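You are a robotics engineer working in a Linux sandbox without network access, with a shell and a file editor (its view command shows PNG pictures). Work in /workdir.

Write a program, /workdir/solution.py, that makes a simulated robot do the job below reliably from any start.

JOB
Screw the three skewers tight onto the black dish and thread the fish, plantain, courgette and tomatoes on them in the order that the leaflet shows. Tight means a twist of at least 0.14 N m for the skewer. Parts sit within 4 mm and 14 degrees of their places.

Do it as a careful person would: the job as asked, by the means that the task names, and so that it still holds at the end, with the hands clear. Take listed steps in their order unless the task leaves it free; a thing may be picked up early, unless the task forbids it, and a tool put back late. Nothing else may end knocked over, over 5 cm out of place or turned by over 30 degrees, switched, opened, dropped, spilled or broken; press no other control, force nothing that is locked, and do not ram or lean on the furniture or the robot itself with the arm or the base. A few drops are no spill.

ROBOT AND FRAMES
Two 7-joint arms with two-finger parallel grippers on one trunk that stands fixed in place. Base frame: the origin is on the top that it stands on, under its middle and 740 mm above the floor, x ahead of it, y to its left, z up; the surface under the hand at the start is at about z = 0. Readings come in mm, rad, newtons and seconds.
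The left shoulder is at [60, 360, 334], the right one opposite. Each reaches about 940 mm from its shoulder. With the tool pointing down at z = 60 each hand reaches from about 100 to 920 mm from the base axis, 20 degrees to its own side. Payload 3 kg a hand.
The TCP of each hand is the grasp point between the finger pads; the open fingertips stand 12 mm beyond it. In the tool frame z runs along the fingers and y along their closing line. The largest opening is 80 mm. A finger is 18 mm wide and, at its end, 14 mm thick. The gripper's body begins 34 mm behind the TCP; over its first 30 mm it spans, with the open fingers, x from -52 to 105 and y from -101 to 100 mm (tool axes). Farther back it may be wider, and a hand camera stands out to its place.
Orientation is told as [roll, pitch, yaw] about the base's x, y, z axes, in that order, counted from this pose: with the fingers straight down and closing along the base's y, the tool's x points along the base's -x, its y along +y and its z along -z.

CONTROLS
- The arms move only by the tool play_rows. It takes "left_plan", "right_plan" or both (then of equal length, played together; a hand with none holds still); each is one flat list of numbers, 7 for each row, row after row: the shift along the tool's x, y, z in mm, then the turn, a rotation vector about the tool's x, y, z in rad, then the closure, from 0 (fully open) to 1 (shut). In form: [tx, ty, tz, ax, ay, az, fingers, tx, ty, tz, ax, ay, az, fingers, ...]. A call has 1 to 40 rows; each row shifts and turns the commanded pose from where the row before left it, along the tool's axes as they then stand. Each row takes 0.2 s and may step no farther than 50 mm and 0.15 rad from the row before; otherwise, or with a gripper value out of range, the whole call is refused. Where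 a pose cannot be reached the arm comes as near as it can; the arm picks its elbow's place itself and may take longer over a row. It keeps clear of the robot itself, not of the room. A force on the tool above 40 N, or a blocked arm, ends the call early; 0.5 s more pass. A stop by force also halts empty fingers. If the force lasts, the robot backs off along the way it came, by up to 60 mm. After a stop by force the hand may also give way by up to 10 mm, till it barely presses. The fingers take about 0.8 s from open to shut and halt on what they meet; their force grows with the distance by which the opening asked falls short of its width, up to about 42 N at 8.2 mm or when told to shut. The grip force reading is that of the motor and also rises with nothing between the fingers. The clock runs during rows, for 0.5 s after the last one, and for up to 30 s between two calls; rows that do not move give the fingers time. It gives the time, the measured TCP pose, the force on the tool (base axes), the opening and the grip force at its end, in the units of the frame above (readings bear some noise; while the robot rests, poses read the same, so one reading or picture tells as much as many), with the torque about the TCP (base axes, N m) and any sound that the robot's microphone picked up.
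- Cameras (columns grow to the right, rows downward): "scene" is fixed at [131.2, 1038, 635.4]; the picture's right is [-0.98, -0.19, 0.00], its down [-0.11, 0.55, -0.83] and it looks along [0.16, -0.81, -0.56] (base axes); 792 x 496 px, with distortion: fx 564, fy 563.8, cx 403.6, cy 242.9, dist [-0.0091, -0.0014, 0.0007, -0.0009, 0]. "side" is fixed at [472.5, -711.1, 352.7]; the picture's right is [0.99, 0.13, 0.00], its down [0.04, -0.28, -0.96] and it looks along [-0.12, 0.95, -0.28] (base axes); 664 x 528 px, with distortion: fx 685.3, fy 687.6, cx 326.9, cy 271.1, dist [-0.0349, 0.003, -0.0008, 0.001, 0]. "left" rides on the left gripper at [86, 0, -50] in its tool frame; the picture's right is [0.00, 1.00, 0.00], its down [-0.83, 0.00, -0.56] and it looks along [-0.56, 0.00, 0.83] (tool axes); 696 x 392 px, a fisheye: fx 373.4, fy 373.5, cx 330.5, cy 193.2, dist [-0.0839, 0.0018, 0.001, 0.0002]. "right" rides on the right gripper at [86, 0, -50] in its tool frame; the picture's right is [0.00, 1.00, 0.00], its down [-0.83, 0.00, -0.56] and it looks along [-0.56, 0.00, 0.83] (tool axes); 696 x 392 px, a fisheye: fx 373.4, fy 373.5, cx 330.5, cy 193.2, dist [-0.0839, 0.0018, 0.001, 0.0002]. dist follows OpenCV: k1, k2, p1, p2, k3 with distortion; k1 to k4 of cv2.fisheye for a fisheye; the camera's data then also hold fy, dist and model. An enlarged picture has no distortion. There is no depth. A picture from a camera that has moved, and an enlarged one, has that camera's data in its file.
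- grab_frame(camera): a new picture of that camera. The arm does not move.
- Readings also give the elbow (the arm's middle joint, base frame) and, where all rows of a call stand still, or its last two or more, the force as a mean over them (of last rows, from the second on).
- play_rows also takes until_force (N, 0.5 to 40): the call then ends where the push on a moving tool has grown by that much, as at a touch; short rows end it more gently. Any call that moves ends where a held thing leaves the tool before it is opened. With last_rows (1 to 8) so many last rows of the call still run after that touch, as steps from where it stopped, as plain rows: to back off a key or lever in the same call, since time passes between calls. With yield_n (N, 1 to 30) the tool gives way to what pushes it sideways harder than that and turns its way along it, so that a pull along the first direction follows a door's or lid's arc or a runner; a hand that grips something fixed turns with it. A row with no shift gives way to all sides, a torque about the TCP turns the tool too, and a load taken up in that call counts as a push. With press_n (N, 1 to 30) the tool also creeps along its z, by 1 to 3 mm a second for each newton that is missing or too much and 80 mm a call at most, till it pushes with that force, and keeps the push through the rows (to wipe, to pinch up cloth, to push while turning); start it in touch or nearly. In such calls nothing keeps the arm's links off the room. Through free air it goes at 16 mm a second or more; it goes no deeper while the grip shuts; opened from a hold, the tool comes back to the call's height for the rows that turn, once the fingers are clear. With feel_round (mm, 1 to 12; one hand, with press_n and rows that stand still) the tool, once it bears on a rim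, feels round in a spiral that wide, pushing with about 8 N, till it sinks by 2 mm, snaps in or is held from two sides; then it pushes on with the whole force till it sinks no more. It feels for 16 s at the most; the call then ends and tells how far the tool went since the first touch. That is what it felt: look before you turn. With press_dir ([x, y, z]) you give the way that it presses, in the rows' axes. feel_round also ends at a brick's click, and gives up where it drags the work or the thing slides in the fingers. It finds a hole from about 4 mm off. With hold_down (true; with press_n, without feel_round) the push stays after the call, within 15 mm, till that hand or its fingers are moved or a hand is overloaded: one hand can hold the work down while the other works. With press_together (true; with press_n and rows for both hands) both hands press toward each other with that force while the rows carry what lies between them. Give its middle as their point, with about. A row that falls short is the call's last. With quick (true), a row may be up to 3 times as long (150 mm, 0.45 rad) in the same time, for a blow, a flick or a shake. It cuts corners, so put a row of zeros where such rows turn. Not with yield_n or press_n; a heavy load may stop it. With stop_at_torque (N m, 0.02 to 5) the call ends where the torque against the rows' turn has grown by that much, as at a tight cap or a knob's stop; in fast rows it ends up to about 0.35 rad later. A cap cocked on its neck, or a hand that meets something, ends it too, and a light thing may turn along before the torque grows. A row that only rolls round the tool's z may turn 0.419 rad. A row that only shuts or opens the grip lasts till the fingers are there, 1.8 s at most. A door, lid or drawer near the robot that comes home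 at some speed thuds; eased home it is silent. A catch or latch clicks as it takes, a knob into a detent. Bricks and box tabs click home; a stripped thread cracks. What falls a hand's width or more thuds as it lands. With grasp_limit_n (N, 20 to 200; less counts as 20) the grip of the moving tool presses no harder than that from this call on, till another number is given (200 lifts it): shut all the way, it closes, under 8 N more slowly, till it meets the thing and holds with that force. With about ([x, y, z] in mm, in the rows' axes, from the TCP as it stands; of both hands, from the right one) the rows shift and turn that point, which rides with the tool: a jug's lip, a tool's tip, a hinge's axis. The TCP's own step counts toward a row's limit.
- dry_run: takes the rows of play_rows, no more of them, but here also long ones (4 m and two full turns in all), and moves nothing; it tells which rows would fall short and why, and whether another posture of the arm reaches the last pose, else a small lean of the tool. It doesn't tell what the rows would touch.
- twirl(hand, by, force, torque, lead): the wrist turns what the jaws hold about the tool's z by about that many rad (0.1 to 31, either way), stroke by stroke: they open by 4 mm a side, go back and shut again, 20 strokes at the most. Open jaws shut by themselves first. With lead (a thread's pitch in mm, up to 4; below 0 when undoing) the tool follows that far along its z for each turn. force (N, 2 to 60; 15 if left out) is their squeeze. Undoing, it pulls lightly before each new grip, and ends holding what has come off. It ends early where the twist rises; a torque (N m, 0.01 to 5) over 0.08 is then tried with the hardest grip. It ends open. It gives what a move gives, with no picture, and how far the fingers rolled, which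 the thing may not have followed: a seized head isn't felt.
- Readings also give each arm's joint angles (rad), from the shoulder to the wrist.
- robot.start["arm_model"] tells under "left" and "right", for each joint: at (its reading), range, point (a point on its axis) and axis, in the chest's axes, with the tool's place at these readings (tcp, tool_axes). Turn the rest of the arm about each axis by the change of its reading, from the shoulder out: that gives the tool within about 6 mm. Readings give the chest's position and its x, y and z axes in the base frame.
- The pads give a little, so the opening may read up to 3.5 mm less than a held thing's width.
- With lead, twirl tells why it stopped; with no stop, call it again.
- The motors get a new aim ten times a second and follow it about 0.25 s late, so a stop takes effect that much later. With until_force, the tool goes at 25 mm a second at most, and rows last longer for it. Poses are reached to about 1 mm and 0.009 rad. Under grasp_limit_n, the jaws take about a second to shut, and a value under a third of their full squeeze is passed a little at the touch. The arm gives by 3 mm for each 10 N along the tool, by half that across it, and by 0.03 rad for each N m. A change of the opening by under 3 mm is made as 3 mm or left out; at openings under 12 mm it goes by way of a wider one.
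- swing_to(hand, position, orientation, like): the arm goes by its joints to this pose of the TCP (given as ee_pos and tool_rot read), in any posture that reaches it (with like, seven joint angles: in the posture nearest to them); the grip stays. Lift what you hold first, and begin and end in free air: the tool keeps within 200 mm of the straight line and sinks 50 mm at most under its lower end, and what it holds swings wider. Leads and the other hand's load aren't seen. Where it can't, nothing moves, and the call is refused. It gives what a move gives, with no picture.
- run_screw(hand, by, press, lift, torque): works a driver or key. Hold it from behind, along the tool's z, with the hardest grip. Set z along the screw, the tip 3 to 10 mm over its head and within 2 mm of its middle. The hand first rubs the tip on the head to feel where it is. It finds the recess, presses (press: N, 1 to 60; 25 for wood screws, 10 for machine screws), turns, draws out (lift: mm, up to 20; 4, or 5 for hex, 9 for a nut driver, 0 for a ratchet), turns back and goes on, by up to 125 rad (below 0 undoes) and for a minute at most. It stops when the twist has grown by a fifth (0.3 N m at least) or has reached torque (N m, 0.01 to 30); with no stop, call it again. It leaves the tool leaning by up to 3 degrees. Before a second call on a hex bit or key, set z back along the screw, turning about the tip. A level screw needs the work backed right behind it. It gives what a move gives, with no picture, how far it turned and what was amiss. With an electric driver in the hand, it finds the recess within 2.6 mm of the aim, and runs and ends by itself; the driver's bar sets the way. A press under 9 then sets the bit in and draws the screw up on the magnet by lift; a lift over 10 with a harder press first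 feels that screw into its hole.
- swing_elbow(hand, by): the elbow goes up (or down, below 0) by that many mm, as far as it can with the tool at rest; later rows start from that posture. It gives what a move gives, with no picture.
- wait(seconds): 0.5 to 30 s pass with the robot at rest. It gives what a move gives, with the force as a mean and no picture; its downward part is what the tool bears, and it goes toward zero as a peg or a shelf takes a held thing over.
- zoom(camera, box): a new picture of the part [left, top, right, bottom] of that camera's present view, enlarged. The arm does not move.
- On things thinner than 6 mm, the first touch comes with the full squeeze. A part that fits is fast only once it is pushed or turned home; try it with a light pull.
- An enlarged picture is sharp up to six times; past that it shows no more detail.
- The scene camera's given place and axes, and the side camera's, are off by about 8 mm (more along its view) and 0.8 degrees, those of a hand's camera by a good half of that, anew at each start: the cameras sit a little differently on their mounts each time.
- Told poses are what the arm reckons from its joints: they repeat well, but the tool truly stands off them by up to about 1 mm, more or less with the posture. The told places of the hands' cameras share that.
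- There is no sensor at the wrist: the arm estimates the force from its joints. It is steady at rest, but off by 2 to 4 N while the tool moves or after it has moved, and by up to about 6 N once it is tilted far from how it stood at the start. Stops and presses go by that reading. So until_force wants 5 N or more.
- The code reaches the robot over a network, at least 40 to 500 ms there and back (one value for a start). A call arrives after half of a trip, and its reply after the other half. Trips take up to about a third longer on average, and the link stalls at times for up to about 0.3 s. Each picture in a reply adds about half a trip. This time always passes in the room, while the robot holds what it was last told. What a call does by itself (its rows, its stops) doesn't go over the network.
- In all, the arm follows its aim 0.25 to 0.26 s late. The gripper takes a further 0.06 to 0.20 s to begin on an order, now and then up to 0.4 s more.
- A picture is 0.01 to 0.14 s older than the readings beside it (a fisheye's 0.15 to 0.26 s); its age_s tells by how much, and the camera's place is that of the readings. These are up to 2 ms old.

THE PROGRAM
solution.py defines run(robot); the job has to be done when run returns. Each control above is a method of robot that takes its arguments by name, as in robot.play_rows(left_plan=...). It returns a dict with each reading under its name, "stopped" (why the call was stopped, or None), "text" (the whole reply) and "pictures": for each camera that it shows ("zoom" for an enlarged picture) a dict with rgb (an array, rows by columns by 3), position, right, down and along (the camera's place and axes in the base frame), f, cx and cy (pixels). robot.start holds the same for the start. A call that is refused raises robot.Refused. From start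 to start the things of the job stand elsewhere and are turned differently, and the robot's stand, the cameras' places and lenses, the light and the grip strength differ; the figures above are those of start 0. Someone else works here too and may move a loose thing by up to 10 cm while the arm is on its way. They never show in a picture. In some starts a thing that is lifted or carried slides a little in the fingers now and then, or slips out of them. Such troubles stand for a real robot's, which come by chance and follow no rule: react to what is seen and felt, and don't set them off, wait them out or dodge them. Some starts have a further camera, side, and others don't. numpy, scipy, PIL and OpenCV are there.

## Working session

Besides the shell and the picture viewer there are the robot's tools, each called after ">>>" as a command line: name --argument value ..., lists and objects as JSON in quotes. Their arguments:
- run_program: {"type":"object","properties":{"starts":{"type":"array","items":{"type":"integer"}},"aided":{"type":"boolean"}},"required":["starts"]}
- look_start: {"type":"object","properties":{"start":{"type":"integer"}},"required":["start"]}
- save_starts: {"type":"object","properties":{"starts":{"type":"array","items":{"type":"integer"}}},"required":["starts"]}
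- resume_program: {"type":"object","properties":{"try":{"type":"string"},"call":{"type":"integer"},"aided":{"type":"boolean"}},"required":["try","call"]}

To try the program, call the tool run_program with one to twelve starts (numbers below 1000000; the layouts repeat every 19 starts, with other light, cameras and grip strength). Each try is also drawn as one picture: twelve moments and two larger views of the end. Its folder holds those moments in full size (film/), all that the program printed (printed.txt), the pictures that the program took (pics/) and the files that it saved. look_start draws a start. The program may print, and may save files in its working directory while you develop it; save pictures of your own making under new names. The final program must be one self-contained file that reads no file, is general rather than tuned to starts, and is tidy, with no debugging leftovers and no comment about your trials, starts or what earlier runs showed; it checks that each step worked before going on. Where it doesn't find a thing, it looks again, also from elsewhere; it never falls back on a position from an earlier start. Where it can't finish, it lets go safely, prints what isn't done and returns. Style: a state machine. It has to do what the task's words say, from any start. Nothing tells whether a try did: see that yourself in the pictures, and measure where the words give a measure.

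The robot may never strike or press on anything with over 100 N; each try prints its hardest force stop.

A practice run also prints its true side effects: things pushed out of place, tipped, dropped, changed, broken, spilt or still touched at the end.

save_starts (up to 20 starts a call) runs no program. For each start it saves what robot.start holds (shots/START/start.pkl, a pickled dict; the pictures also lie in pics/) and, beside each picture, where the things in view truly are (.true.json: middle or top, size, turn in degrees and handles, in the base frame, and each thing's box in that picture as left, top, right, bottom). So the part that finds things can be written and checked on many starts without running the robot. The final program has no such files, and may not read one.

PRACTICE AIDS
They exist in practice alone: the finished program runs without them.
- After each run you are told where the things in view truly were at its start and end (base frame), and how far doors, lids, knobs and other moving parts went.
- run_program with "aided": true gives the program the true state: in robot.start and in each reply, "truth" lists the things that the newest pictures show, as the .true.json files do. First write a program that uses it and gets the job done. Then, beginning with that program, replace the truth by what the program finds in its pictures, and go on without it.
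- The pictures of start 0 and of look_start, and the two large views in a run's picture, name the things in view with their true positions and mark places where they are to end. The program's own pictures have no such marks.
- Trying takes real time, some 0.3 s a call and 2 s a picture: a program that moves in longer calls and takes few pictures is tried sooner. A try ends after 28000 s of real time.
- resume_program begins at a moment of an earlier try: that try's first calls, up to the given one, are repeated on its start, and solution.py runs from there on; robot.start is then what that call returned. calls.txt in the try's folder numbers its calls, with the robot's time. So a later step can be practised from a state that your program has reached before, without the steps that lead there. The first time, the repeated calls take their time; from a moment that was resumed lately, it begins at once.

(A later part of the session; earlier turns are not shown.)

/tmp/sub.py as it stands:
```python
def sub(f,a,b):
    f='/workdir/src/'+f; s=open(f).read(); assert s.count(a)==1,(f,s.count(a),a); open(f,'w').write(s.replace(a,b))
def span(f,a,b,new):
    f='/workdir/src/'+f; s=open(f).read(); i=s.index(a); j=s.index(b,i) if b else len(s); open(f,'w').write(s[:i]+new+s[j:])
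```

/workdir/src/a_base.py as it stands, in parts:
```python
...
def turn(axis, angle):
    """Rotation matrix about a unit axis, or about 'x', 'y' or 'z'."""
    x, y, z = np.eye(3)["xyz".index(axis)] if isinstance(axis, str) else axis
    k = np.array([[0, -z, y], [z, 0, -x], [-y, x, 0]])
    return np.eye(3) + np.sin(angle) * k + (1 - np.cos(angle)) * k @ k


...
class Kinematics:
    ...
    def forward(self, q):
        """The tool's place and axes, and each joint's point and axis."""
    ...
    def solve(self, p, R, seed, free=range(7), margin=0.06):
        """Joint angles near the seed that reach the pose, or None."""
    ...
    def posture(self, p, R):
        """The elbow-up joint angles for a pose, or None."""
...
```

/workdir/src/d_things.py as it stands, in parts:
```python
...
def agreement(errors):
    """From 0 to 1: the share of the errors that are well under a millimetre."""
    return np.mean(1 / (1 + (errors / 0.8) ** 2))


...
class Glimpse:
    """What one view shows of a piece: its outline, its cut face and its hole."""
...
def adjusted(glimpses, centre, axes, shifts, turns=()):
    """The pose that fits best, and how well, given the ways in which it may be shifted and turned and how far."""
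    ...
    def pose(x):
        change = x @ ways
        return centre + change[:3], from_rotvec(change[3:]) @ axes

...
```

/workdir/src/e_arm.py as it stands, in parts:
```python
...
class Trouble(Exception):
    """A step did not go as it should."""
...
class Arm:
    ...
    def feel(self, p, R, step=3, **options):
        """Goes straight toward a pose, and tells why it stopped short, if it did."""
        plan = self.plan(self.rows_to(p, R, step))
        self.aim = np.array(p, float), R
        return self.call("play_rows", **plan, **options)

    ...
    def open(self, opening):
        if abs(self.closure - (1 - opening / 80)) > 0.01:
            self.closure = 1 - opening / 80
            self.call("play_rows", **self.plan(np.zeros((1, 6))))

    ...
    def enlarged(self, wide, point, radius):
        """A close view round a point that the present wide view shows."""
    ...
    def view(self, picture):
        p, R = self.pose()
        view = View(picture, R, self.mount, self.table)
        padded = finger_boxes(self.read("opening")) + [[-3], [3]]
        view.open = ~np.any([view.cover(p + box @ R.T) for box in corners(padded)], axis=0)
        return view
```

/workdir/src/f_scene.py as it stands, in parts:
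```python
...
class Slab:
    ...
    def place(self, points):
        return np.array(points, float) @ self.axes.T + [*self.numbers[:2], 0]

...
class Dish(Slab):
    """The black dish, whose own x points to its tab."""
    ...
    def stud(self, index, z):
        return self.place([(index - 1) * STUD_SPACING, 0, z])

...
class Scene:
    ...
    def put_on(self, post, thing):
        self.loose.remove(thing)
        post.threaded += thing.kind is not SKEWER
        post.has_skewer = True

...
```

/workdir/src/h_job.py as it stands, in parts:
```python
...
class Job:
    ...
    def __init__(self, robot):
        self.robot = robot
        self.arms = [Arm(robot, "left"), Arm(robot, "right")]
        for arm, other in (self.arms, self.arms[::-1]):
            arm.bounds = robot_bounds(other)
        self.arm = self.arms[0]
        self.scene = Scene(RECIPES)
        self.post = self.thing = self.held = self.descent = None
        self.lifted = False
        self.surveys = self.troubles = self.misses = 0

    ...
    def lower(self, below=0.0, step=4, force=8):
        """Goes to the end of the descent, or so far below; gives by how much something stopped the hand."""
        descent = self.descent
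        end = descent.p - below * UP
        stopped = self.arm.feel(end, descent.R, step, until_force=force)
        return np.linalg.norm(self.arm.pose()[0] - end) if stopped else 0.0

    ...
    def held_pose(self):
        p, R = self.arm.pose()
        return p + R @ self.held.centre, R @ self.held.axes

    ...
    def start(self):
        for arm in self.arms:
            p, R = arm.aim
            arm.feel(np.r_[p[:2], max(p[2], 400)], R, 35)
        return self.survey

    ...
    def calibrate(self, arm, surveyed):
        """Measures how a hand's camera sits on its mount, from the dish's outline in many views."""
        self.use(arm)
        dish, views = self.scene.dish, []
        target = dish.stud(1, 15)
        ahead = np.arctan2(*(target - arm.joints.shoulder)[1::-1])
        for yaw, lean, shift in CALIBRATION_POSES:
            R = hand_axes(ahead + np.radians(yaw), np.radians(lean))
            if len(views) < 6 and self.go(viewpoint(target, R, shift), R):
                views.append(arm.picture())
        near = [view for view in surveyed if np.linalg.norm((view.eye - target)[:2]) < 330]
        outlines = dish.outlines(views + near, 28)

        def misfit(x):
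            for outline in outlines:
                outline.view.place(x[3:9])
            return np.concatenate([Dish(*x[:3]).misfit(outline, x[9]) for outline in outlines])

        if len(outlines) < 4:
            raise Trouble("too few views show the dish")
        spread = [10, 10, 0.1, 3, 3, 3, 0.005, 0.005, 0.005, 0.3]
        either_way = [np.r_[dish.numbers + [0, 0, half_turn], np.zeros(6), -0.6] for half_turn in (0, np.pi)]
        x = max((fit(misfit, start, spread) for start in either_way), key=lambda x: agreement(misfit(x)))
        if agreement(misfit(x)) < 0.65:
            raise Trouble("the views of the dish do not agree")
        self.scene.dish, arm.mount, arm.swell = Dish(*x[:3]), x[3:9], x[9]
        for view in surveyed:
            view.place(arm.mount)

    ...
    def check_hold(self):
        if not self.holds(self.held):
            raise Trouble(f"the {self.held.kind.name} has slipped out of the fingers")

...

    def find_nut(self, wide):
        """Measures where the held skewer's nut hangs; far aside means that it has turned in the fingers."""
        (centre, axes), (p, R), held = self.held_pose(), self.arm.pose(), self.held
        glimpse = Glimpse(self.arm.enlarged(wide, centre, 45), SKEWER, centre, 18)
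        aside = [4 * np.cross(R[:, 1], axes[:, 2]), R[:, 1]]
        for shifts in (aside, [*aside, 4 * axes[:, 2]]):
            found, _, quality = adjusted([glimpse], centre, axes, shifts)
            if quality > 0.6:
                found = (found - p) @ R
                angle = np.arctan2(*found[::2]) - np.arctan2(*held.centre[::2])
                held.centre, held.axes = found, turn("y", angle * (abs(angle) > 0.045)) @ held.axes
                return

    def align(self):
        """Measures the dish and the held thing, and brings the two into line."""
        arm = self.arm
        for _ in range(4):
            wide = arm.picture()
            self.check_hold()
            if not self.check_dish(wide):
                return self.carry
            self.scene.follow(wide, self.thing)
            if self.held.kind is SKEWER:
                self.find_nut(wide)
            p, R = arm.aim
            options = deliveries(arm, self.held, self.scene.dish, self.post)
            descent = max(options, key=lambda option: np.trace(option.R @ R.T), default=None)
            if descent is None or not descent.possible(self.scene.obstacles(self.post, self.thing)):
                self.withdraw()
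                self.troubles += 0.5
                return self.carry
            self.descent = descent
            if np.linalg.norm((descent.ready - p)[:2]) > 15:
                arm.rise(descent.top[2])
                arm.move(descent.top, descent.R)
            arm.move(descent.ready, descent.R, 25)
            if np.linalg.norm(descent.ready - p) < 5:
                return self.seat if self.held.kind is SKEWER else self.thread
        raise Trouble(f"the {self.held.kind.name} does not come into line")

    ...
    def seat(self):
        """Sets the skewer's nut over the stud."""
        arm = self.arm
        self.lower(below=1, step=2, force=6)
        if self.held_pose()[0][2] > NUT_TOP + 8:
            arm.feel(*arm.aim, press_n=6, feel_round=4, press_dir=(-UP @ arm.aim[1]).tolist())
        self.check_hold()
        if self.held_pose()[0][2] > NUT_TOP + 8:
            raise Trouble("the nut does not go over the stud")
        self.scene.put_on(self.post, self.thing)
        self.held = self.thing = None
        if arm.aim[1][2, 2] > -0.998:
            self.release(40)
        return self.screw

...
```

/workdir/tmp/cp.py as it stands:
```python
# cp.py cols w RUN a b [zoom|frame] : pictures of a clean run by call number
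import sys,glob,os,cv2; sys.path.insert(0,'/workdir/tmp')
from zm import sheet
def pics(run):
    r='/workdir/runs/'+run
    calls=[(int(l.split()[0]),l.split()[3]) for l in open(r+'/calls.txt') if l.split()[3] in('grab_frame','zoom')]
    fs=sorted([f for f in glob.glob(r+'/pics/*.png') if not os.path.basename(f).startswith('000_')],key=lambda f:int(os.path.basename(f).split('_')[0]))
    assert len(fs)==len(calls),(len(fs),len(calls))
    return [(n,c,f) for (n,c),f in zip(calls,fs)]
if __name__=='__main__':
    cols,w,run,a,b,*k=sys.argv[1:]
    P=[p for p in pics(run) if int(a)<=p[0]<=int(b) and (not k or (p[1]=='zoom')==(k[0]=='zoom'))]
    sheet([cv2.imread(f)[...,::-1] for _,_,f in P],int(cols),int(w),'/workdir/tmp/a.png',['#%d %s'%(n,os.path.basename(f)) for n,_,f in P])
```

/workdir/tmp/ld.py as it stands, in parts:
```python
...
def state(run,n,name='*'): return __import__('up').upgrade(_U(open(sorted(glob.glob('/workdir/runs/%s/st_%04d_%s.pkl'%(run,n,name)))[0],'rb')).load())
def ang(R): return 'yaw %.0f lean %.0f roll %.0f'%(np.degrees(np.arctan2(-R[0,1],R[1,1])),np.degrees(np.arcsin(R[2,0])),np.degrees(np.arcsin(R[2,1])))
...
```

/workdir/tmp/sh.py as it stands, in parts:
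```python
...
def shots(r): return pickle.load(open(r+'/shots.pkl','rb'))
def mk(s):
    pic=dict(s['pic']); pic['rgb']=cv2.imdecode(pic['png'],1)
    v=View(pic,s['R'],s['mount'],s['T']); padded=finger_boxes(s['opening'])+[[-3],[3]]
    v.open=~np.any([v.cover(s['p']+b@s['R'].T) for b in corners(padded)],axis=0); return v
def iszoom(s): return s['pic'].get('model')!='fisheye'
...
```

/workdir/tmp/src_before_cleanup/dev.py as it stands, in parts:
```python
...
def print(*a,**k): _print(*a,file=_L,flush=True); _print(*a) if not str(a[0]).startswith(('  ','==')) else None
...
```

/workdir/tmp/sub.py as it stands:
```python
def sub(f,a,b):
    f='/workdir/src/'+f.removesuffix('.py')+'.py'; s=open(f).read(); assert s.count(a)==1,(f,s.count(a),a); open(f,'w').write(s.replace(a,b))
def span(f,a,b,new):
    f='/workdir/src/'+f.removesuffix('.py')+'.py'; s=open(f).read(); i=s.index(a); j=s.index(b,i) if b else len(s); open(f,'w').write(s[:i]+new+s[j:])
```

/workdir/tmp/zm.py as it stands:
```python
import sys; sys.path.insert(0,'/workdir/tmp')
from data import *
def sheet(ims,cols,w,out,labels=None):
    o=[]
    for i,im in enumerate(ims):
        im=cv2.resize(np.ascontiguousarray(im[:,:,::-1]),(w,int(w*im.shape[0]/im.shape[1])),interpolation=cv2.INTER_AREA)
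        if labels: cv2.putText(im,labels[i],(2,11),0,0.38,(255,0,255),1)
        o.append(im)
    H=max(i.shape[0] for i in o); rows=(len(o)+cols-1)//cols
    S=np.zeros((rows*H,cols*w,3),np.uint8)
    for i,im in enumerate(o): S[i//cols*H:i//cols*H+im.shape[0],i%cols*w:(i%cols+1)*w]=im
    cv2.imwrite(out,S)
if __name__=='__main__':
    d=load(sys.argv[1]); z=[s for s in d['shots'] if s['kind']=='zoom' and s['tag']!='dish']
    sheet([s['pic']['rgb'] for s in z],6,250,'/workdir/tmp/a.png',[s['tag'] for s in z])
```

>>> resume_program --try "056_start102" --call 195 --aided true

```text
start 102: the program ran to its end; ended at 387 s after 1 calls; force stops 0; side effects: grill skewer1 is still touched; picture: runs/058_start102/film.png
truly, at the start (base frame, mm): skewer dish middle [314.0, -216.0, 15.0], turned -87.0 degrees; plantain slice middle [185.0, -299.0, 11.0], turned 158.0 degrees; fish chunk middle [437.0, -156.0, 13.0], turned -111.0 degrees; courgette slice middle [526.0, -420.0, 9.0], turned -44.0 degrees; cherry tomato middle [513.0, -560.0, 14.0], turned 45.0 degrees; courgette slice middle [491.0, -331.0, 9.0], turned -87.0 degrees; cherry tomato middle [185.0, -528.0, 14.0], turned -178.0 degrees; plantain slice middle [452.0, -236.0, 11.0], turned 176.0 degrees; fish chunk middle [153.0, -55.0, 18.0], turned -108.0 degrees; fish chunk middle [155.0, 75.0, 25.0], turned -68.0 degrees; courgette slice middle [289.0, -608.0, 9.0], turned -128.0 degrees; cherry tomato middle [511.0, -172.0, 14.0], turned -128.0 degrees; plantain slice middle [454.0, 202.0, 11.0], turned 126.0 degrees; skewer middle [280.0, -545.0, 85.0], turned -90.0 degrees; skewer middle [355.0, -545.0, 85.0], turned -90.0 degrees; skewer middle [430.0, -545.0,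 85.0], turned -90.0 degrees
truly, at the end (base frame, mm): skewer dish middle [314.0, -217.0, 15.0], turned -87.0 degrees; plantain slice middle [448.0, -67.0, 11.0], turned -126.0 degrees; fish chunk middle [437.0, -156.0, 13.0], turned -111.0 degrees; courgette slice middle [526.0, -420.0, 9.0], turned -44.0 degrees; cherry tomato middle [513.0, -560.0, 14.0], turned 45.0 degrees; courgette slice middle [491.0, -331.0, 9.0], turned -87.0 degrees; cherry tomato middle [185.0, -528.0, 14.0], turned -178.0 degrees; plantain slice middle [452.0, -236.0, 11.0], turned 176.0 degrees; fish chunk middle [153.0, -55.0, 18.0], turned -108.0 degrees; fish chunk middle [155.0, 75.0, 25.0], turned -68.0 degrees; courgette slice middle [289.0, -608.0, 9.0], turned -128.0 degrees; cherry tomato middle [511.0, -172.0, 14.0], turned -128.0 degrees; plantain slice middle [454.0, 202.0, 11.0], turned 126.0 degrees; skewer middle [280.0, -545.0, 85.0], turned -90.0 degrees; skewer middle [311.0, -130.0, 94.0], turned -8.0 degrees; skewer middle [314.0, -205.0, 91.0], turned -42.0 degrees
{'right_ee_pos': [310.9, -130.2, 141.9], 'right_tool_rot': [0.002, 0.0, 0.838], 'right_force': [0.2, 0.0, 0.8], 'right_mean force': [-0.37, 0.47, 4.5], 'right_ft_torque': [-0.06, 0.0, 0.03], 'right_opening': 4.8, 'right_gripper_force': 39.4} stopped in row 1 (right hand): it sank and bears again, or is held from two sides; the commanded pose is now the measured one
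[('skewer dish', [314.0, -217.0, 15.0], 0), ('skewer', [280.0, -545.0, 85.0], 0), ('skewer', [311.0, -130.0, 94.0], 0), ('skewer', [314.0, -205.0, 91.0], 0)]
```

```bash
cd /workdir/tmp && export OMP_NUM_THREADS=1; cat > nut3.py <<'E'
from ld import *
rows=[]
for r in sorted(glob.glob('/workdir/runs/0[45]*')):
    try: S=shots(r)
    except Exception: continue
    for s in S:
        if s['state']=='align' and s['kind']=='skewer' and iszoom(s) and s['held'] is not None and s['truth']:
            v=mk(s); c=s['p']+s['R']@s['held'][0]; A=s['R']@s['held'][1]
            T=[t for t in s['truth'] if t['name']=='skewer']
            if not T: continue
            t=min(T,key=lambda t:np.linalg.norm(np.array(t['centre'])-54.5*UP-c)); tc=np.array(t['centre'])-54.5*UP
            if np.linalg.norm(tc-c)>40: continue
            g=Glimpse(v,SKEWER,c,18); R=s['R']; aside=[4*np.cross(R[:,1],A[:,2]),R[:,1]]
            f2,_,q2=adjusted([g],c,A,aside); f3,_,q3=adjusted([g],c,A,[*aside,4*A[:,2]])
            rows.append((r[-11:],s['n'],c[2]>120,(c-tc)[2],q2,np.linalg.norm((f2-tc)[:2]),q3,(f3-tc)[2],np.linalg.norm((f3-tc)[:2])))
pickle.dump(rows,open('nut3.pkl','wb'))
for high in (True,False):
    X=np.array([r[3:] for r in rows if r[2]==high]); print('high' if high else 'low',len(X))
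    for i,n in enumerate(['belief dz','q2','xy2','q3','dz3','xy3']): print('  ',n,np.percentile(X[:,i],[0,5,25,50,75,95,100]).round(2))
for r in rows:
    if r[4]<0.6 and r[6]>0.52 or abs(r[3])>2.5: print(r[:3],np.round(r[3:],2))
E
python nut3.py
```

```text
high 57
   belief dz [-0.4 -0.2  0.2  0.4  0.9  1.1 29.9]
   q2 [0.27 0.51 0.65 0.75 0.89 0.91 0.91]
   xy2 [0.12 0.33 0.73 1.04 1.43 2.18 4.65]
   q3 [0.4  0.52 0.69 0.82 0.91 0.93 0.94]
   dz3 [ 1.15  1.56  2.57  3.72  4.49  5.64 22.12]
   xy3 [ 0.15  0.75  1.11  1.62  2.48  3.09 14.68]
low 57
   belief dz [-0.3  -0.1   0.2   0.6   0.8   1.14  7.37]
   q2 [0.65 0.85 0.87 0.88 0.9  0.91 0.91]
   xy2 [0.26 0.38 0.73 0.94 1.46 2.63 3.47]
   q3 [0.69 0.85 0.88 0.9  0.91 0.92 0.93]
   dz3 [-1.86 -1.28  0.33  1.15  2.03  3.18  4.1 ]
   xy3 [0.26 0.41 0.76 1.1  1.64 2.35 2.78]
('041_start43', 231, np.True_) [29.9   0.49  3.91  0.89  7.17  1.35]
('041_start43', 235, np.False_) [7.37 0.82 1.83 0.89 2.03 1.89]
('041_start46', 91, np.True_) [0.9  0.52 0.96 0.54 5.47 3.09]
('045_start48', 156, np.True_) [0.5  0.53 1.26 0.55 5.12 3.09]
('054_start50', 89, np.True_) [0.7  0.6  0.91 0.61 4.13 2.73]
('054_start50', 93, np.False_) [3.63 0.91 3.47 0.91 2.39 2.78]
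```

```bash
cd /workdir && grep -h "press_n" runs/*/log.txt | sed 's/.*op [0-9.]* [0-9.]* //' | cut -c1-110 | sort | uniq -c | sort -rn | head; python - <<'E'
import sys; sys.path.insert(0,'/workdir/tmp')
from sub import *
span('h_job','    def find_nut(self, wide):','    def align(self):','''    def find_nut(self, wide):
        """Measures where the held skewer's nut hangs; its rod may have slid down or turned in the fingers."""
        (centre, axes), (p, R), held = self.held_pose(), self.arm.pose(), self.held
        glimpse = Glimpse(self.arm.enlarged(wide, centre, 45), SKEWER, centre, 18)
        aside = [4 * np.cross(R[:, 1], axes[:, 2]), R[:, 1]]
        found, _, quality = adjusted([glimpse], centre, axes, [*aside, 4 * axes[:, 2]])
        if (centre - found) @ axes[:, 2] < 3:
            found, _, quality = adjusted([glimpse], centre, axes, aside)
        if quality > 0.6:
            found = (found - p) @ R
            angle = np.arctan2(*found[::2]) - np.arctan2(*held.centre[::2])
            held.centre, held.axes = found, turn("y", angle * (abs(angle) > 0.045)) @ held.axes

''')
span('h_job','        arm = self.arm\n        self.lower(below=1, step=2, force=6)','        self.scene.put_on(self.post, self.thing)\n        self.held = self.thing = None','''        arm, highest = self.arm, NUT_TOP + 8
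        self.lower(below=1, step=2, force=6)
        if self.held_pose()[0][2] > highest:
            felt = arm.feel(*arm.aim, press_n=6, feel_round=4, press_dir=(-UP @ arm.aim[1]).tolist())
            highest += 6 * ("held from two sides" in (felt or ""))
        self.check_hold()
        if self.held_pose()[0][2] > highest:
            raise Trouble("the nut does not go over the stud")
''')
E
sed -n '/def seat/,/def screw/p' src/h_job.py
```

```text
      4 stopped in row 1 (right hand): it sank and bears again, or is held from two sides; the commanded pose is now t
      2 stopped in row 1 (left hand): it sank and bears again, or is held from two sides; the commanded pose is now th
    def seat(self):
        """Sets the skewer's nut over the stud."""
        arm, highest = self.arm, NUT_TOP + 8
        self.lower(below=1, step=2, force=6)
        if self.held_pose()[0][2] > highest:
            felt = arm.feel(*arm.aim, press_n=6, feel_round=4, press_dir=(-UP @ arm.aim[1]).tolist())
            highest += 6 * ("held from two sides" in (felt or ""))
        self.check_hold()
        if self.held_pose()[0][2] > highest:
            raise Trouble("the nut does not go over the stud")
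        self.scene.put_on(self.post, self.thing)
        self.held = self.thing = None
        if arm.aim[1][2, 2] > -0.998:
            self.release(40)
        return self.screw

    def screw(self):
```

```bash
cd /workdir && python tmp/cp.py 3 520 056_start100 28 66; ls runs/056_start100/pics | head -3
```

```text
000_left.json
000_left.png
000_right.json
```

View /workdir/tmp/a.png

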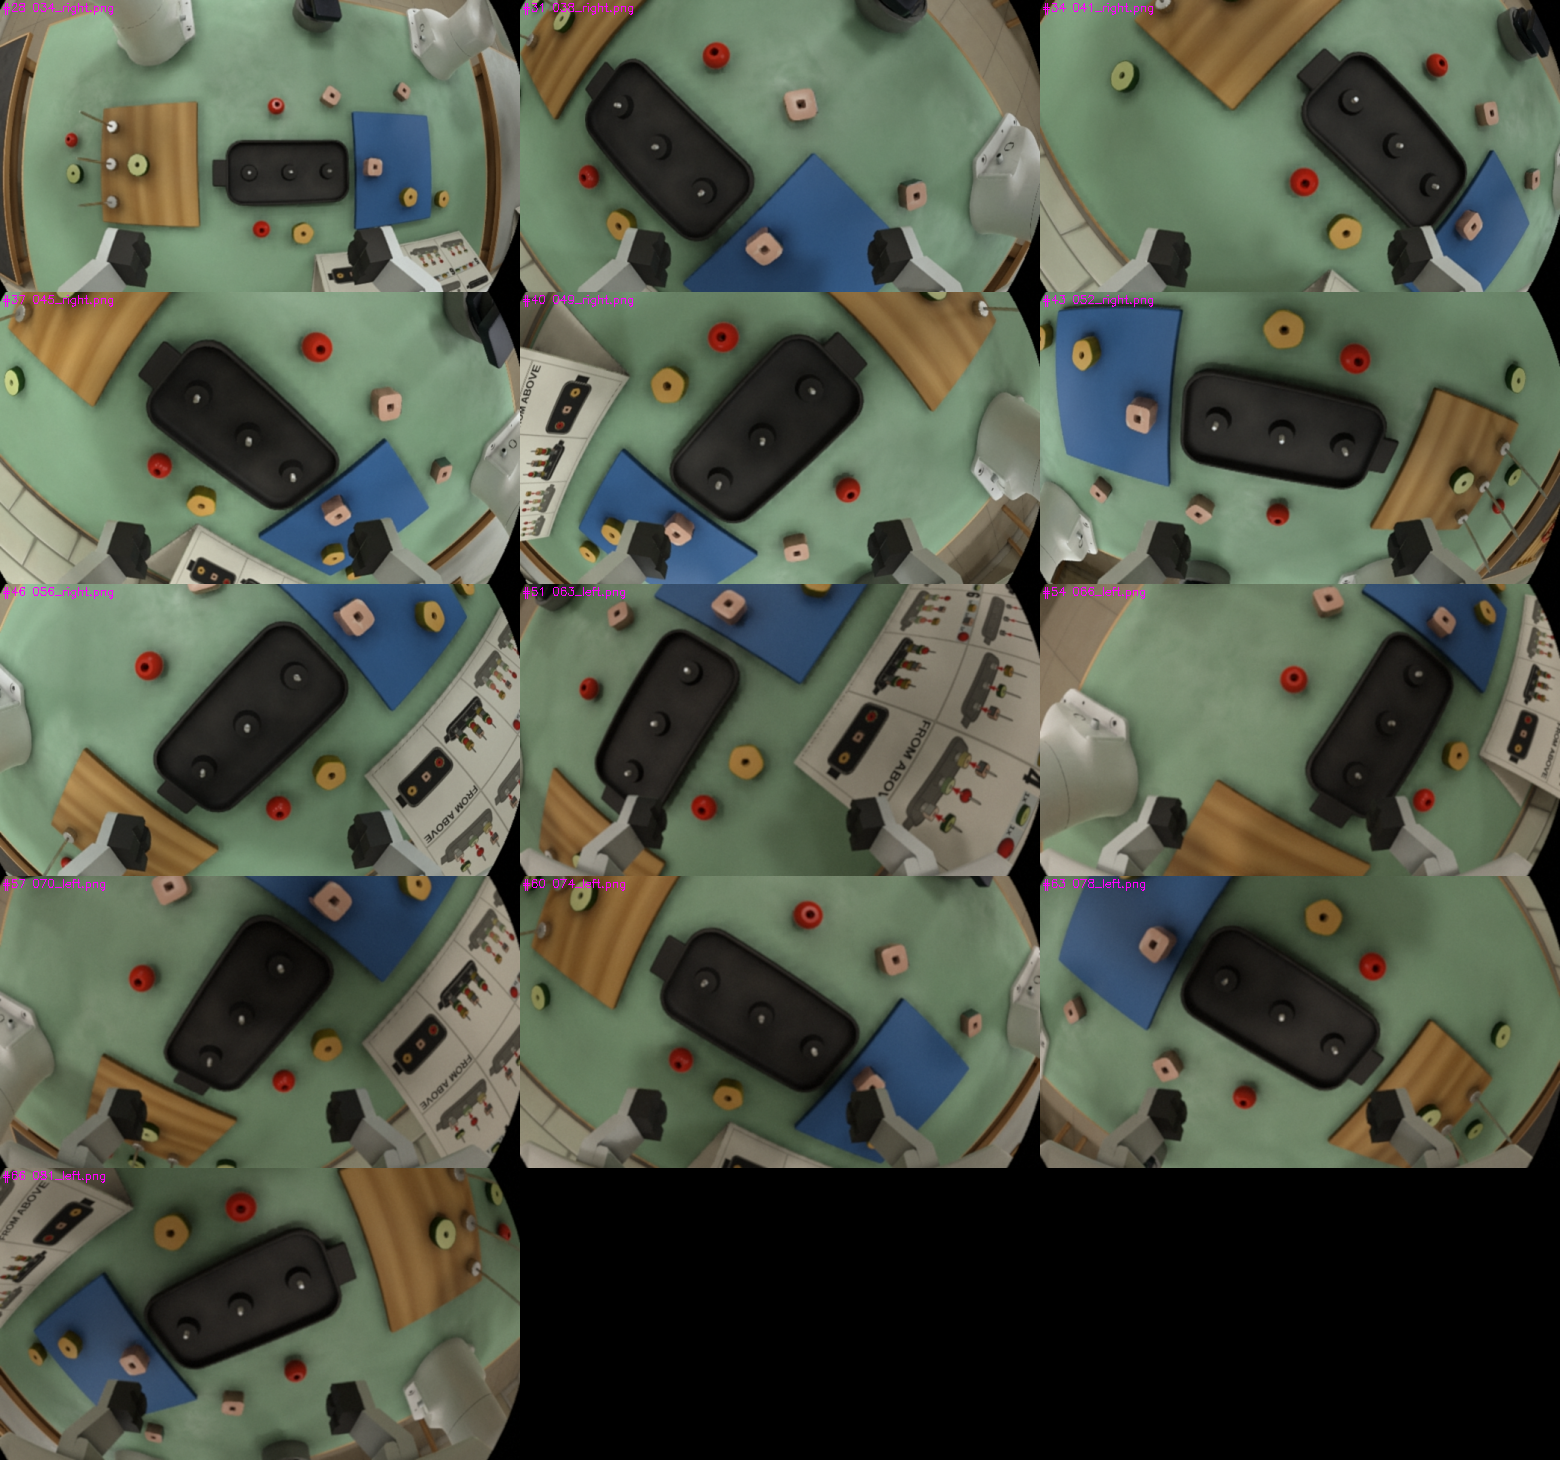

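```bash
cd /workdir/tmp && export OMP_NUM_THREADS=1; cat > cal2.py <<'E'
from ld import *
def calib(r,hand,S=None):
    S=S or shots(r); first=min([s['n'] for s in S if s['state']!='survey']+[9999])
    S=[s for s in S if s['state']=='survey' and s['hand']==hand and s['n']<first]
    d=[s['dish'] for s in S if s['dish'] is not None]
    if not d: return None
    dish=Dish(*d[0]); target=dish.stud(1,15)
    V=[mk(s) for s in S]; V=[v for v,s in zip(V,S) if s['dish'] is not None or np.linalg.norm((v.eye-target)[:2])<330]
    outlines=dish.outlines(V,28)
    def misfit(x):
        for o in outlines: o.view.place(x[3:9])
        return np.concatenate([Dish(*x[:3]).misfit(o,x[9]) for o in outlines])
    spread=[10,10,0.1,3,3,3,0.005,0.005,0.005,0.3]
    x=fit(misfit,np.r_[dish.numbers,np.zeros(6),-0.6],spread)
    return x,agreement(misfit(x)),[agreement(Dish(*x[:3]).misfit(o,x[9])) for o in outlines],outlines
if __name__=='__main__':
  for r in sorted(glob.glob('/workdir/runs/'+sys.argv[1])):
    try: S=shots(r)
    except Exception: continue
    if not S or S[0]['state']!='survey' or S[0]['n']>10: continue
    o=r[-12:]
    for h in('left','right'):
        c=calib(r,h,S)
        if c: o+='  %s %.2f (min %.2f) sw %.2f z %.0f'%(h,c[1],min(c[2]),c[0][9],c[0][5])
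    print(o)
E
python cal2.py '0[45]*'
```

```text
/041_start43  left 0.68 (min 0.61) sw -0.43 z -6  right 0.75 (min 0.66) sw -0.60 z -6
/041_start44  left 0.73 (min 0.56) sw -1.51 z -2  right 0.79 (min 0.72) sw -0.79 z 3
/041_start45  left 0.79 (min 0.73) sw -0.21 z 1  right 0.69 (min 0.52) sw -0.89 z 8
/041_start46  left 0.76 (min 0.66) sw -0.78 z -8  right 0.73 (min 0.63) sw -0.94 z -9
/041_start47  left 0.72 (min 0.60) sw -0.62 z -2  right 0.73 (min 0.63) sw -0.89 z 1
/045_start48  left 0.66 (min 0.47) sw -1.51 z -3  right 0.80 (min 0.74) sw -0.76 z -2
/045_start51  left 0.75 (min 0.61) sw -0.61 z 6  right 0.81 (min 0.77) sw 0.04 z 4
/045_start61  left 0.75 (min 0.65) sw -0.42 z -11  right 0.74 (min 0.52) sw -0.99 z 8
/045_start64  left 0.78 (min 0.74) sw -0.50 z -2  right 0.76 (min 0.65) sw -0.52 z 4
/054_start49  left 0.75 (min 0.61) sw -0.79 z -2  right 0.79 (min 0.72) sw -0.50 z 2
/054_start50  left 0.75 (min 0.68) sw -0.68 z -0  right 0.75 (min 0.67) sw -0.76 z 4
/054_start52  left 0.77 (min 0.67) sw -0.72 z 3  right 0.71 (min 0.54) sw -0.81 z 7
/054_start57  left 0.74 (min 0.59) sw -0.85 z 2  right 0.80 (min 0.70) sw -0.01 z 6
/055_start53  left 0.77 (min 0.66) sw -0.47 z -4  right 0.73 (min 0.63) sw -0.61 z 3
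/055_start54  left 0.71 (min 0.61) sw -1.28 z -9  right 0.74 (min 0.61) sw -0.99 z -3
/055_start55  left 0.72 (min 0.66) sw -0.29 z -6  right 0.70 (min 0.58) sw -0.65 z 6
/055_start56  left 0.80 (min 0.73) sw -0.60 z 6  right 0.73 (min 0.53) sw -1.16 z 2
057_start100  left 0.67 (min 0.62) sw -0.72 z -9  right 0.75 (min 0.68) sw -0.48 z 4
057_start102  left 0.78 (min 0.73) sw -0.52 z -13  right 0.70 (min 0.58) sw -0.82 z 5
```

```bash
cd /workdir && python - <<'E'
import sys; sys.path.insert(0,'/workdir/tmp')
from sub import *
sub('h_job','agreement(misfit(x)) < 0.65','agreement(misfit(x)) < 0.55')
import glob,re,numpy as np,collections
Q=collections.defaultdict(list)
for f in sorted(glob.glob('runs/05[457]*/log.txt')+glob.glob('runs/045*/log.txt')):
    st=kind=''
    for l in open(f):
        m=re.match(r'== #\d+ t=\d+ cpu=\d+ (\w+) \w+ (?:\(\'(\w+))?',l)
        if m: st,kind=m[1],m[2]; continue
        m=re.match(r'\s+(\w+) .* q (\d\.\d\d)',l)
        if m and st!='survey': Q[(st,m[1],kind if m[1]!='dish' else '')].append(float(m[2]))
        m=re.match(r'\s+knurl (-?\d\.\d\d) ',l)
        if m: Q[('knurl','','')].append(float(m[1]))
for k in sorted(Q,key=str): print(k,len(Q[k]),np.percentile(Q[k],[0,3,10,50]).round(2))
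E
```

```text
('align', 'dish', '') 373 [0.56 0.71 0.77 0.87]
('align', 'find_nut', 'skewer') 90 [0.27 0.41 0.55 0.88]
('inspect', 'inspect', 'courgette') 36 [0.77 0.81 0.82 0.9 ]
('inspect', 'inspect', 'fish') 46 [0.   0.   0.38 0.74]
('inspect', 'inspect', 'plantain') 36 [0.61 0.64 0.73 0.91]
('inspect', 'inspect', 'skewer') 3 [0.   0.01 0.03 0.15]
('inspect', 'inspect', 'tomato') 42 [0.   0.   0.   0.86]
('knurl', '', '') 91 [-0.23 -0.17 -0.05  0.72]
('locate', 'fit', 'courgette') 36 [0.73 0.8  0.8  0.86]
('locate', 'fit', 'fish') 84 [0.6  0.68 0.73 0.83]
('locate', 'fit', 'plantain') 43 [0.74 0.78 0.86 0.9 ]
('locate', 'fit', 'tomato') 40 [0.78 0.8  0.89 0.95]
('locate', 'fit_skewer', 'skewer') 44 [0.55 0.66 0.69 0.82]
('locate', 'resting_pose', 'courgette') 35 [0.7  0.71 0.76 0.82]
('locate', 'resting_pose', 'fish') 68 [0.65 0.66 0.7  0.8 ]
('locate', 'resting_pose', 'plantain') 37 [0.58 0.72 0.76 0.87]
('locate', 'resting_pose', 'skewer') 44 [0.55 0.63 0.64 0.76]
('locate', 'resting_pose', 'tomato') 39 [0.73 0.76 0.8  0.91]
('make_room', 'fit', 'plantain') 1 [0.9 0.9 0.9 0.9]
('make_room', 'resting_pose', 'plantain') 1 [0.87 0.87 0.87 0.87]
('pick', 'pick', 'courgette') 36 [0.67 0.71 0.8  0.86]
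('pick', 'pick', 'fish') 47 [0.   0.44 0.67 0.82]
('pick', 'pick', 'plantain') 43 [0.   0.17 0.69 0.85]
('pick', 'pick', 'skewer') 43 [0.57 0.61 0.66 0.73]
('pick', 'pick', 'tomato') 40 [0.   0.74 0.76 0.86]
('screw', 'dish', '') 21 [0.8  0.82 0.84 0.87]
('straighten', 'dish', '') 3 [0.85 0.85 0.85 0.87]
('tighten', 'dish', '') 42 [0.78 0.8  0.83 0.86]
('tighten', 'knurl', None) 91 [0.39 0.42 0.45 0.54]
```

```bash
cd /workdir && cat > tmp/cs.py <<'E'
import sys,re
r=sys.argv[1]
L=[l.split() for l in open(f'/workdir/runs/{r}/calls.txt')]
ab=dict(play_rows='p',swing_to='s',wait='w',grab_frame='G',zoom='Z',dry_run='d',twirl='T')
s=''.join(ab.get(l[3],'?') for l in L)
# split at each 'locate' (two looks with zoom)
for m in re.finditer(r's+wGZ(?:s+wGZ)+.*?(?=s+wGZs+wGZ|$)',s): print(m.start()+1,re.sub(r'p{6,}',lambda k:'p%d'%len(k[0]),m[0]))
E
python tmp/cs.py 056_start102
```

```text
63 ssswGZswGZpsdpwGppppsdp6
91 swGZswGZpsdpwGppppsdwGZpwGZpppppspsdwGpppTTppppsdwGp10wGZppppwGZppsp
166 swGZswGZpsdpwGppppsdwGZpwGZpppwppsdwGZpwGZpppwppsdwGZpwGZpppwppsdp6
237 swGZswGZpsdpwGppppsdwGZpwGZpppppsdwGpppTTppppsdwGp10wGZppppwGZppp
309 swGZswGZpsdpwGppppsdwGZpwGZpppwppsdwGZsdwGZpwGZpppwppsdwGZpwGZpppwppsdpppppssp
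387 swGZswGZpsdpwGppppsdwGZpwGZppTTpppsspsdwGp10wGZppppwGZppp
451 swGZswGZpsdpwGp9sdwGpwGp7wGZp
492 swGZswGZpsdpwGppppsdwGpwGp7wGZp
528 swGZswGZpsdpwGppppsdwGsdwGpwGp6wGZp
567 swGZswGZswGZswGZpsdpwGpp
591 swGZswGZswGZpsdpwGp9sdwGpwGp8wGZp
637 swGZswGZpssdpwGpp
654 swGZswGZpsdpwGp6sdwGpwGpwGppwGppppwGZp
696 swGZswGZpsdpwGppppsdwGpwGp9wGZp
734 swGZswGZpsdpwGppppsdwGpwGp7wGZp
770 swGZswGZpsdpwGp8sdwGpwGpwGpppwGppppwGZsp
816 swGZswGZpsdpwGppppsdwGpwGp8wGZp
853 swGZswGZswGZswGZpsdpwGp9sdwGpwGp7wGZssp
904 swGZswGZpsdpwGp6sdwGpwGpwGppppwGGppppwGZp
949 swGZswGZpsdpwGpppp
967 swGZswGZpsdpwGpppp
985 swGZswGZpsdpwGppppsdwGpwGp7wGZs
```

```bash
cd /workdir && python tmp/cp.py 4 390 056_start102 949 1000; sed -n 958,986p runs/056_start102/calls.txt | tr '\n' ';'
```

```text
958 1545.3 s swing_to;959 1545.4 s dry_run;960 1547.2 s play_rows;961 1548.3 s wait;962 1548.5 s grab_frame;963 1550.7 s play_rows;964 1551.9 s play_rows;965 1553.7 s play_rows;966 1554.9 s play_rows;967 1557.0 s swing_to;968 1558.1 s wait;969 1558.3 s grab_frame;970 1558.5 s zoom;971 1560.8 s swing_to;972 1561.9 s wait;973 1562.0 s grab_frame;974 1562.2 s zoom;975 1564.3 s play_rows;976 1569.2 s swing_to;977 1569.3 s dry_run;978 1571.2 s play_rows;979 1572.2 s wait;980 1572.4 s grab_frame;981 1575.1 s play_rows;982 1576.5 s play_rows;983 1578.4 s play_rows;984 1579.4 s play_rows;985 1581.0 s swing_to;986 1582.1 s wait;
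```

View /workdir/tmp/a.png

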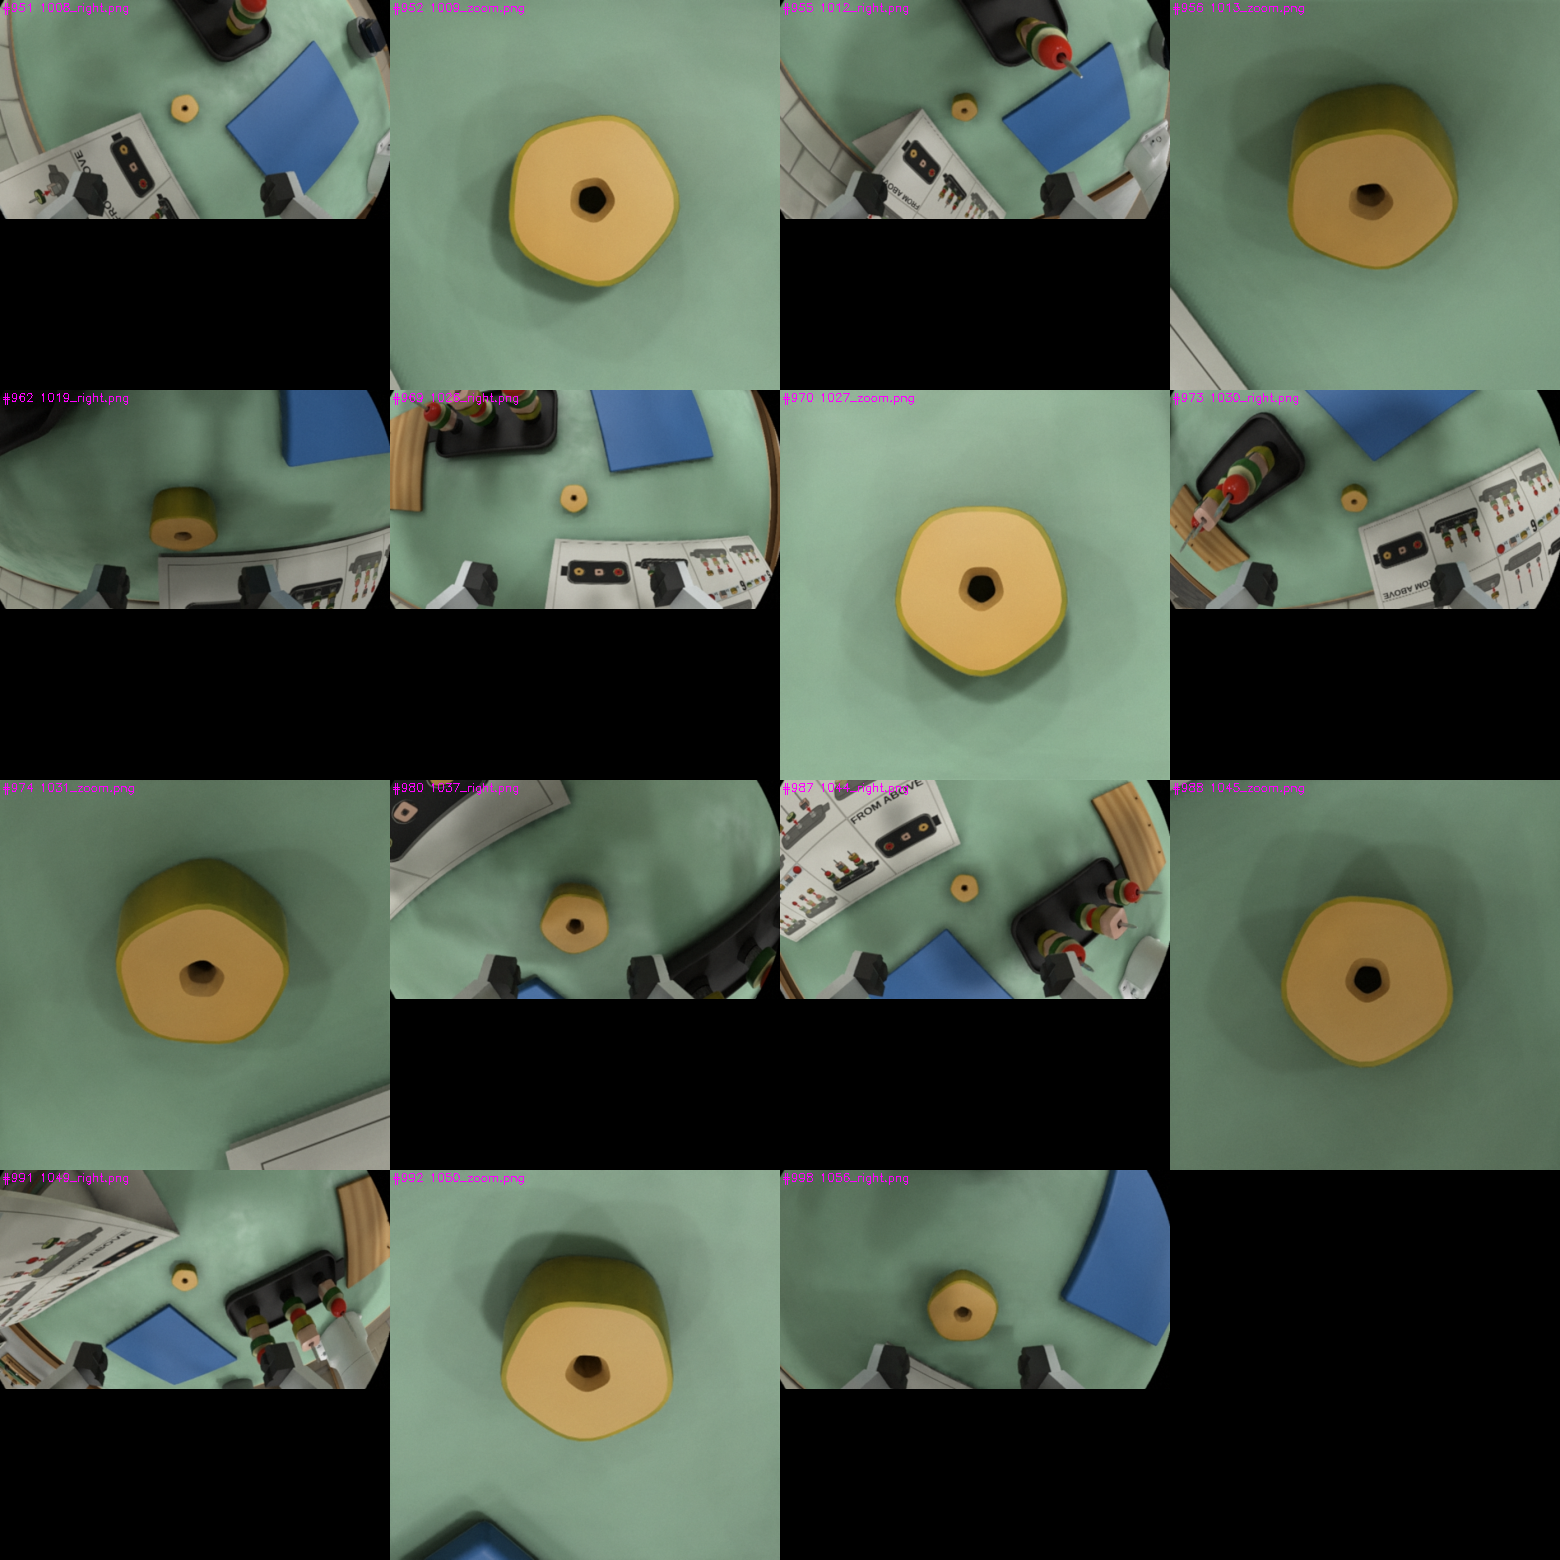

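```bash
cd /workdir && cat > solution.py <<'E'
def run(robot):
    s=robot.start
    print({k:s[k] for k in s if k.startswith('right_')}, s.get('stopped'))
    robot.grab_frame(camera='right'); robot.grab_frame(camera='scene')
    r=robot.wait(seconds=1); print(r['right_force'],r['right_ft_torque'])
E
```

```text
(no output)
```

>>> resume_program --try "056_start102" --call 963 --aided true

```text
start 102: the program ran to its end; ended at 1550 s after 3 calls; force stops 0; side effects: grill skewer0 is still touched; picture: runs/059_start102/film.png
truly, at the start (base frame, mm): skewer dish middle [314.0, -216.0, 15.0], turned -87.0 degrees; plantain slice middle [185.0, -299.0, 11.0], turned 158.0 degrees; fish chunk middle [437.0, -156.0, 13.0], turned -111.0 degrees; courgette slice middle [526.0, -420.0, 9.0], turned -44.0 degrees; cherry tomato middle [513.0, -560.0, 14.0], turned 45.0 degrees; courgette slice middle [491.0, -331.0, 9.0], turned -87.0 degrees; cherry tomato middle [185.0, -528.0, 14.0], turned -178.0 degrees; plantain slice middle [452.0, -236.0, 11.0], turned 176.0 degrees; fish chunk middle [153.0, -55.0, 18.0], turned -108.0 degrees; fish chunk middle [155.0, 75.0, 25.0], turned -68.0 degrees; courgette slice middle [289.0, -608.0, 9.0], turned -128.0 degrees; cherry tomato middle [511.0, -172.0, 14.0], turned -128.0 degrees; plantain slice middle [454.0, 202.0, 11.0], turned 126.0 degrees; skewer middle [280.0, -545.0, 85.0], turned -90.0 degrees; skewer middle [355.0, -545.0, 85.0], turned -90.0 degrees; skewer middle [430.0, -545.0, 85.0], turned -90.0 degrees
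truly, at the end (base frame, mm): skewer dish middle [314.0, -224.0, 15.0], turned -89.0 degrees; plantain slice middle [448.0, -67.0, 11.0], turned -126.0 degrees; fish chunk middle [315.0, -287.0, 49.0], turned -100.0 degrees; courgette slice middle [313.0, -211.0, 45.0], turned 128.0 degrees; cherry tomato middle [316.0, -286.0, 92.0], turned 52.0 degrees; courgette slice middle [316.0, -287.0, 70.0], turned -67.0 degrees; cherry tomato middle [312.0, -136.0, 113.0], turned -112.0 degrees; plantain slice middle [313.0, -137.0, 47.0], turned 132.0 degrees; fish chunk middle [313.0, -212.0, 87.0], turned -89.0 degrees; fish chunk middle [312.0, -136.0, 70.0], turned -103.0 degrees; courgette slice middle [312.0, -136.0, 91.0], turned -1.0 degrees; cherry tomato middle [510.0, -173.0, 14.0], turned -125.0 degrees; plantain slice middle [314.0, -211.0, 64.0], turned -89.0 degrees; skewer middle [313.0, -136.0, 91.0], turned 1.0 degrees; skewer middle [315.0, -286.0, 91.0], turned 8.0 degrees; skewer middle [314.0, -211.0, 91.0], turned -43.0 degrees
{'right_ee_pos': [444.2, -64.3, 35.9], 'right_tool_rot': [0.007, -0.26, -0.089], 'right_force': [0.1, 1.3, 0.8], 'right_ft_torque': [-0.09, 0.09, 0.02], 'right_opening': 55.1, 'right_gripper_force': 0.0, 'right_joint angles': [0.789, 0.447, -0.209, 2.443, -0.904, 0.089, 1.592], 'right_elbow': [220.1, -223.7, 583.8]} stopped in row 8 (right hand): the arm was blocked (forearm on something outside); the commanded pose is now the measured one
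[0.0, 1.1, 0.7] [-0.08, 0.08, 0.02]
```

```bash
cd /workdir/tmp && export OMP_NUM_THREADS=1; ls ../runs/059_start102/pics; python - <<'E'
from ld import *
j=state('057_start102',0,'start'); arm=j.arms[1]; K=arm.joints
print(np.c_[K.low,K.high].T)
q=np.array([0.789, 0.447, -0.209, 2.443, -0.904, 0.089, 1.592])
p,R,pts,ax=K.forward(q); print(p,ang(R)); print(pts.round(),ax.round(2),sep='\n')
tip=np.array([313,-136,163.])
def rel(q):
    p,R,pts,ax=K.forward(q); a=ax[4]; b=ax[5]; c=np.cross(a,b)
    for t in ([313,-136,163.],[314,-211,163.]):
        d=t-pts[5]; print('tip in forearm frame (along axis5, along axis6, third)',np.array([d@a,d@b,d@c]).round(), 'tool',((t-p)@R).round())
rel(q)
q0=K.posture(p,R); print(q0)
q0=K.solve(p,R,np.r_[q[:2],0,q[3:]],free=ELBOW_UP,margin=0.05); print(q0)
if q0 is not None: rel(q0)
E
grep -h "blocked" ../runs/*/log.txt | sed 's/.*op [0-9.]* [0-9.]* //' | cut -c1-100 | sort | uniq -c; grep -l "blocked" ../runs/*/log.txt
```

```text
1023_right.json
1023_right.png
1024_scene.json
1024_scene.png
[[-2.86 -1.73 -2.86  0.1  -2.86 -0.58 -3.65]
 [ 2.86  1.73  2.86  3.04  2.86  3.12  2.08]]
[443.55 -63.68  35.88] yaw -5 lean -15 roll 0
[[  60. -360.  334.]
 [  60. -360.  334.]
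 [ 156. -263.  619.]
 [ 220. -223.  584.]
 [ 385. -148.  236.]
 [ 385. -148.  236.]
 [ 418.  -62.  133.]]
[[ 0.    0.    1.  ]
 [-0.71  0.7   0.  ]
 [ 0.3   0.31  0.9 ]
 [-0.56  0.82 -0.09]
 [ 0.26  0.07 -0.96]
 [-0.96  0.06 -0.26]
 [ 0.26 -0.02 -0.97]]
tip in forearm frame (along axis5, along axis6, third) [52. 89.  3.] tool [  87.  -82. -155.]
tip in forearm frame (along axis5, along axis6, third) [ 47.  83. -72.] tool [  79. -157. -154.]
[ 0.56  0.44  0.    2.41 -1.12  0.17  1.74]
[ 0.56  0.44  0.    2.41 -1.12  0.17  1.74]
tip in forearm frame (along axis5, along axis6, third) [ 55. 100.  13.] tool [  87.  -82. -155.]
tip in forearm frame (along axis5, along axis6, third) [ 44. 105. -61.] tool [  79. -157. -154.]
      8 locate: stopped (left hand): the arm was blocked (arm near the other arm); the commanded pose is now
      8 stopped (left hand): the arm was blocked (arm near the other arm); the commanded pose is now the mea
      1 stopped in row 16 (left hand): the arm was blocked (forearm on something outside); the commanded pos
      1 stopped in row 9 (right hand): the arm was blocked (forearm on something outside); the commanded pos
../runs/041_start45/log.txt
../runs/041_start46/log.txt
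../runs/045_start64/log.txt
../runs/055_start53/log.txt
```

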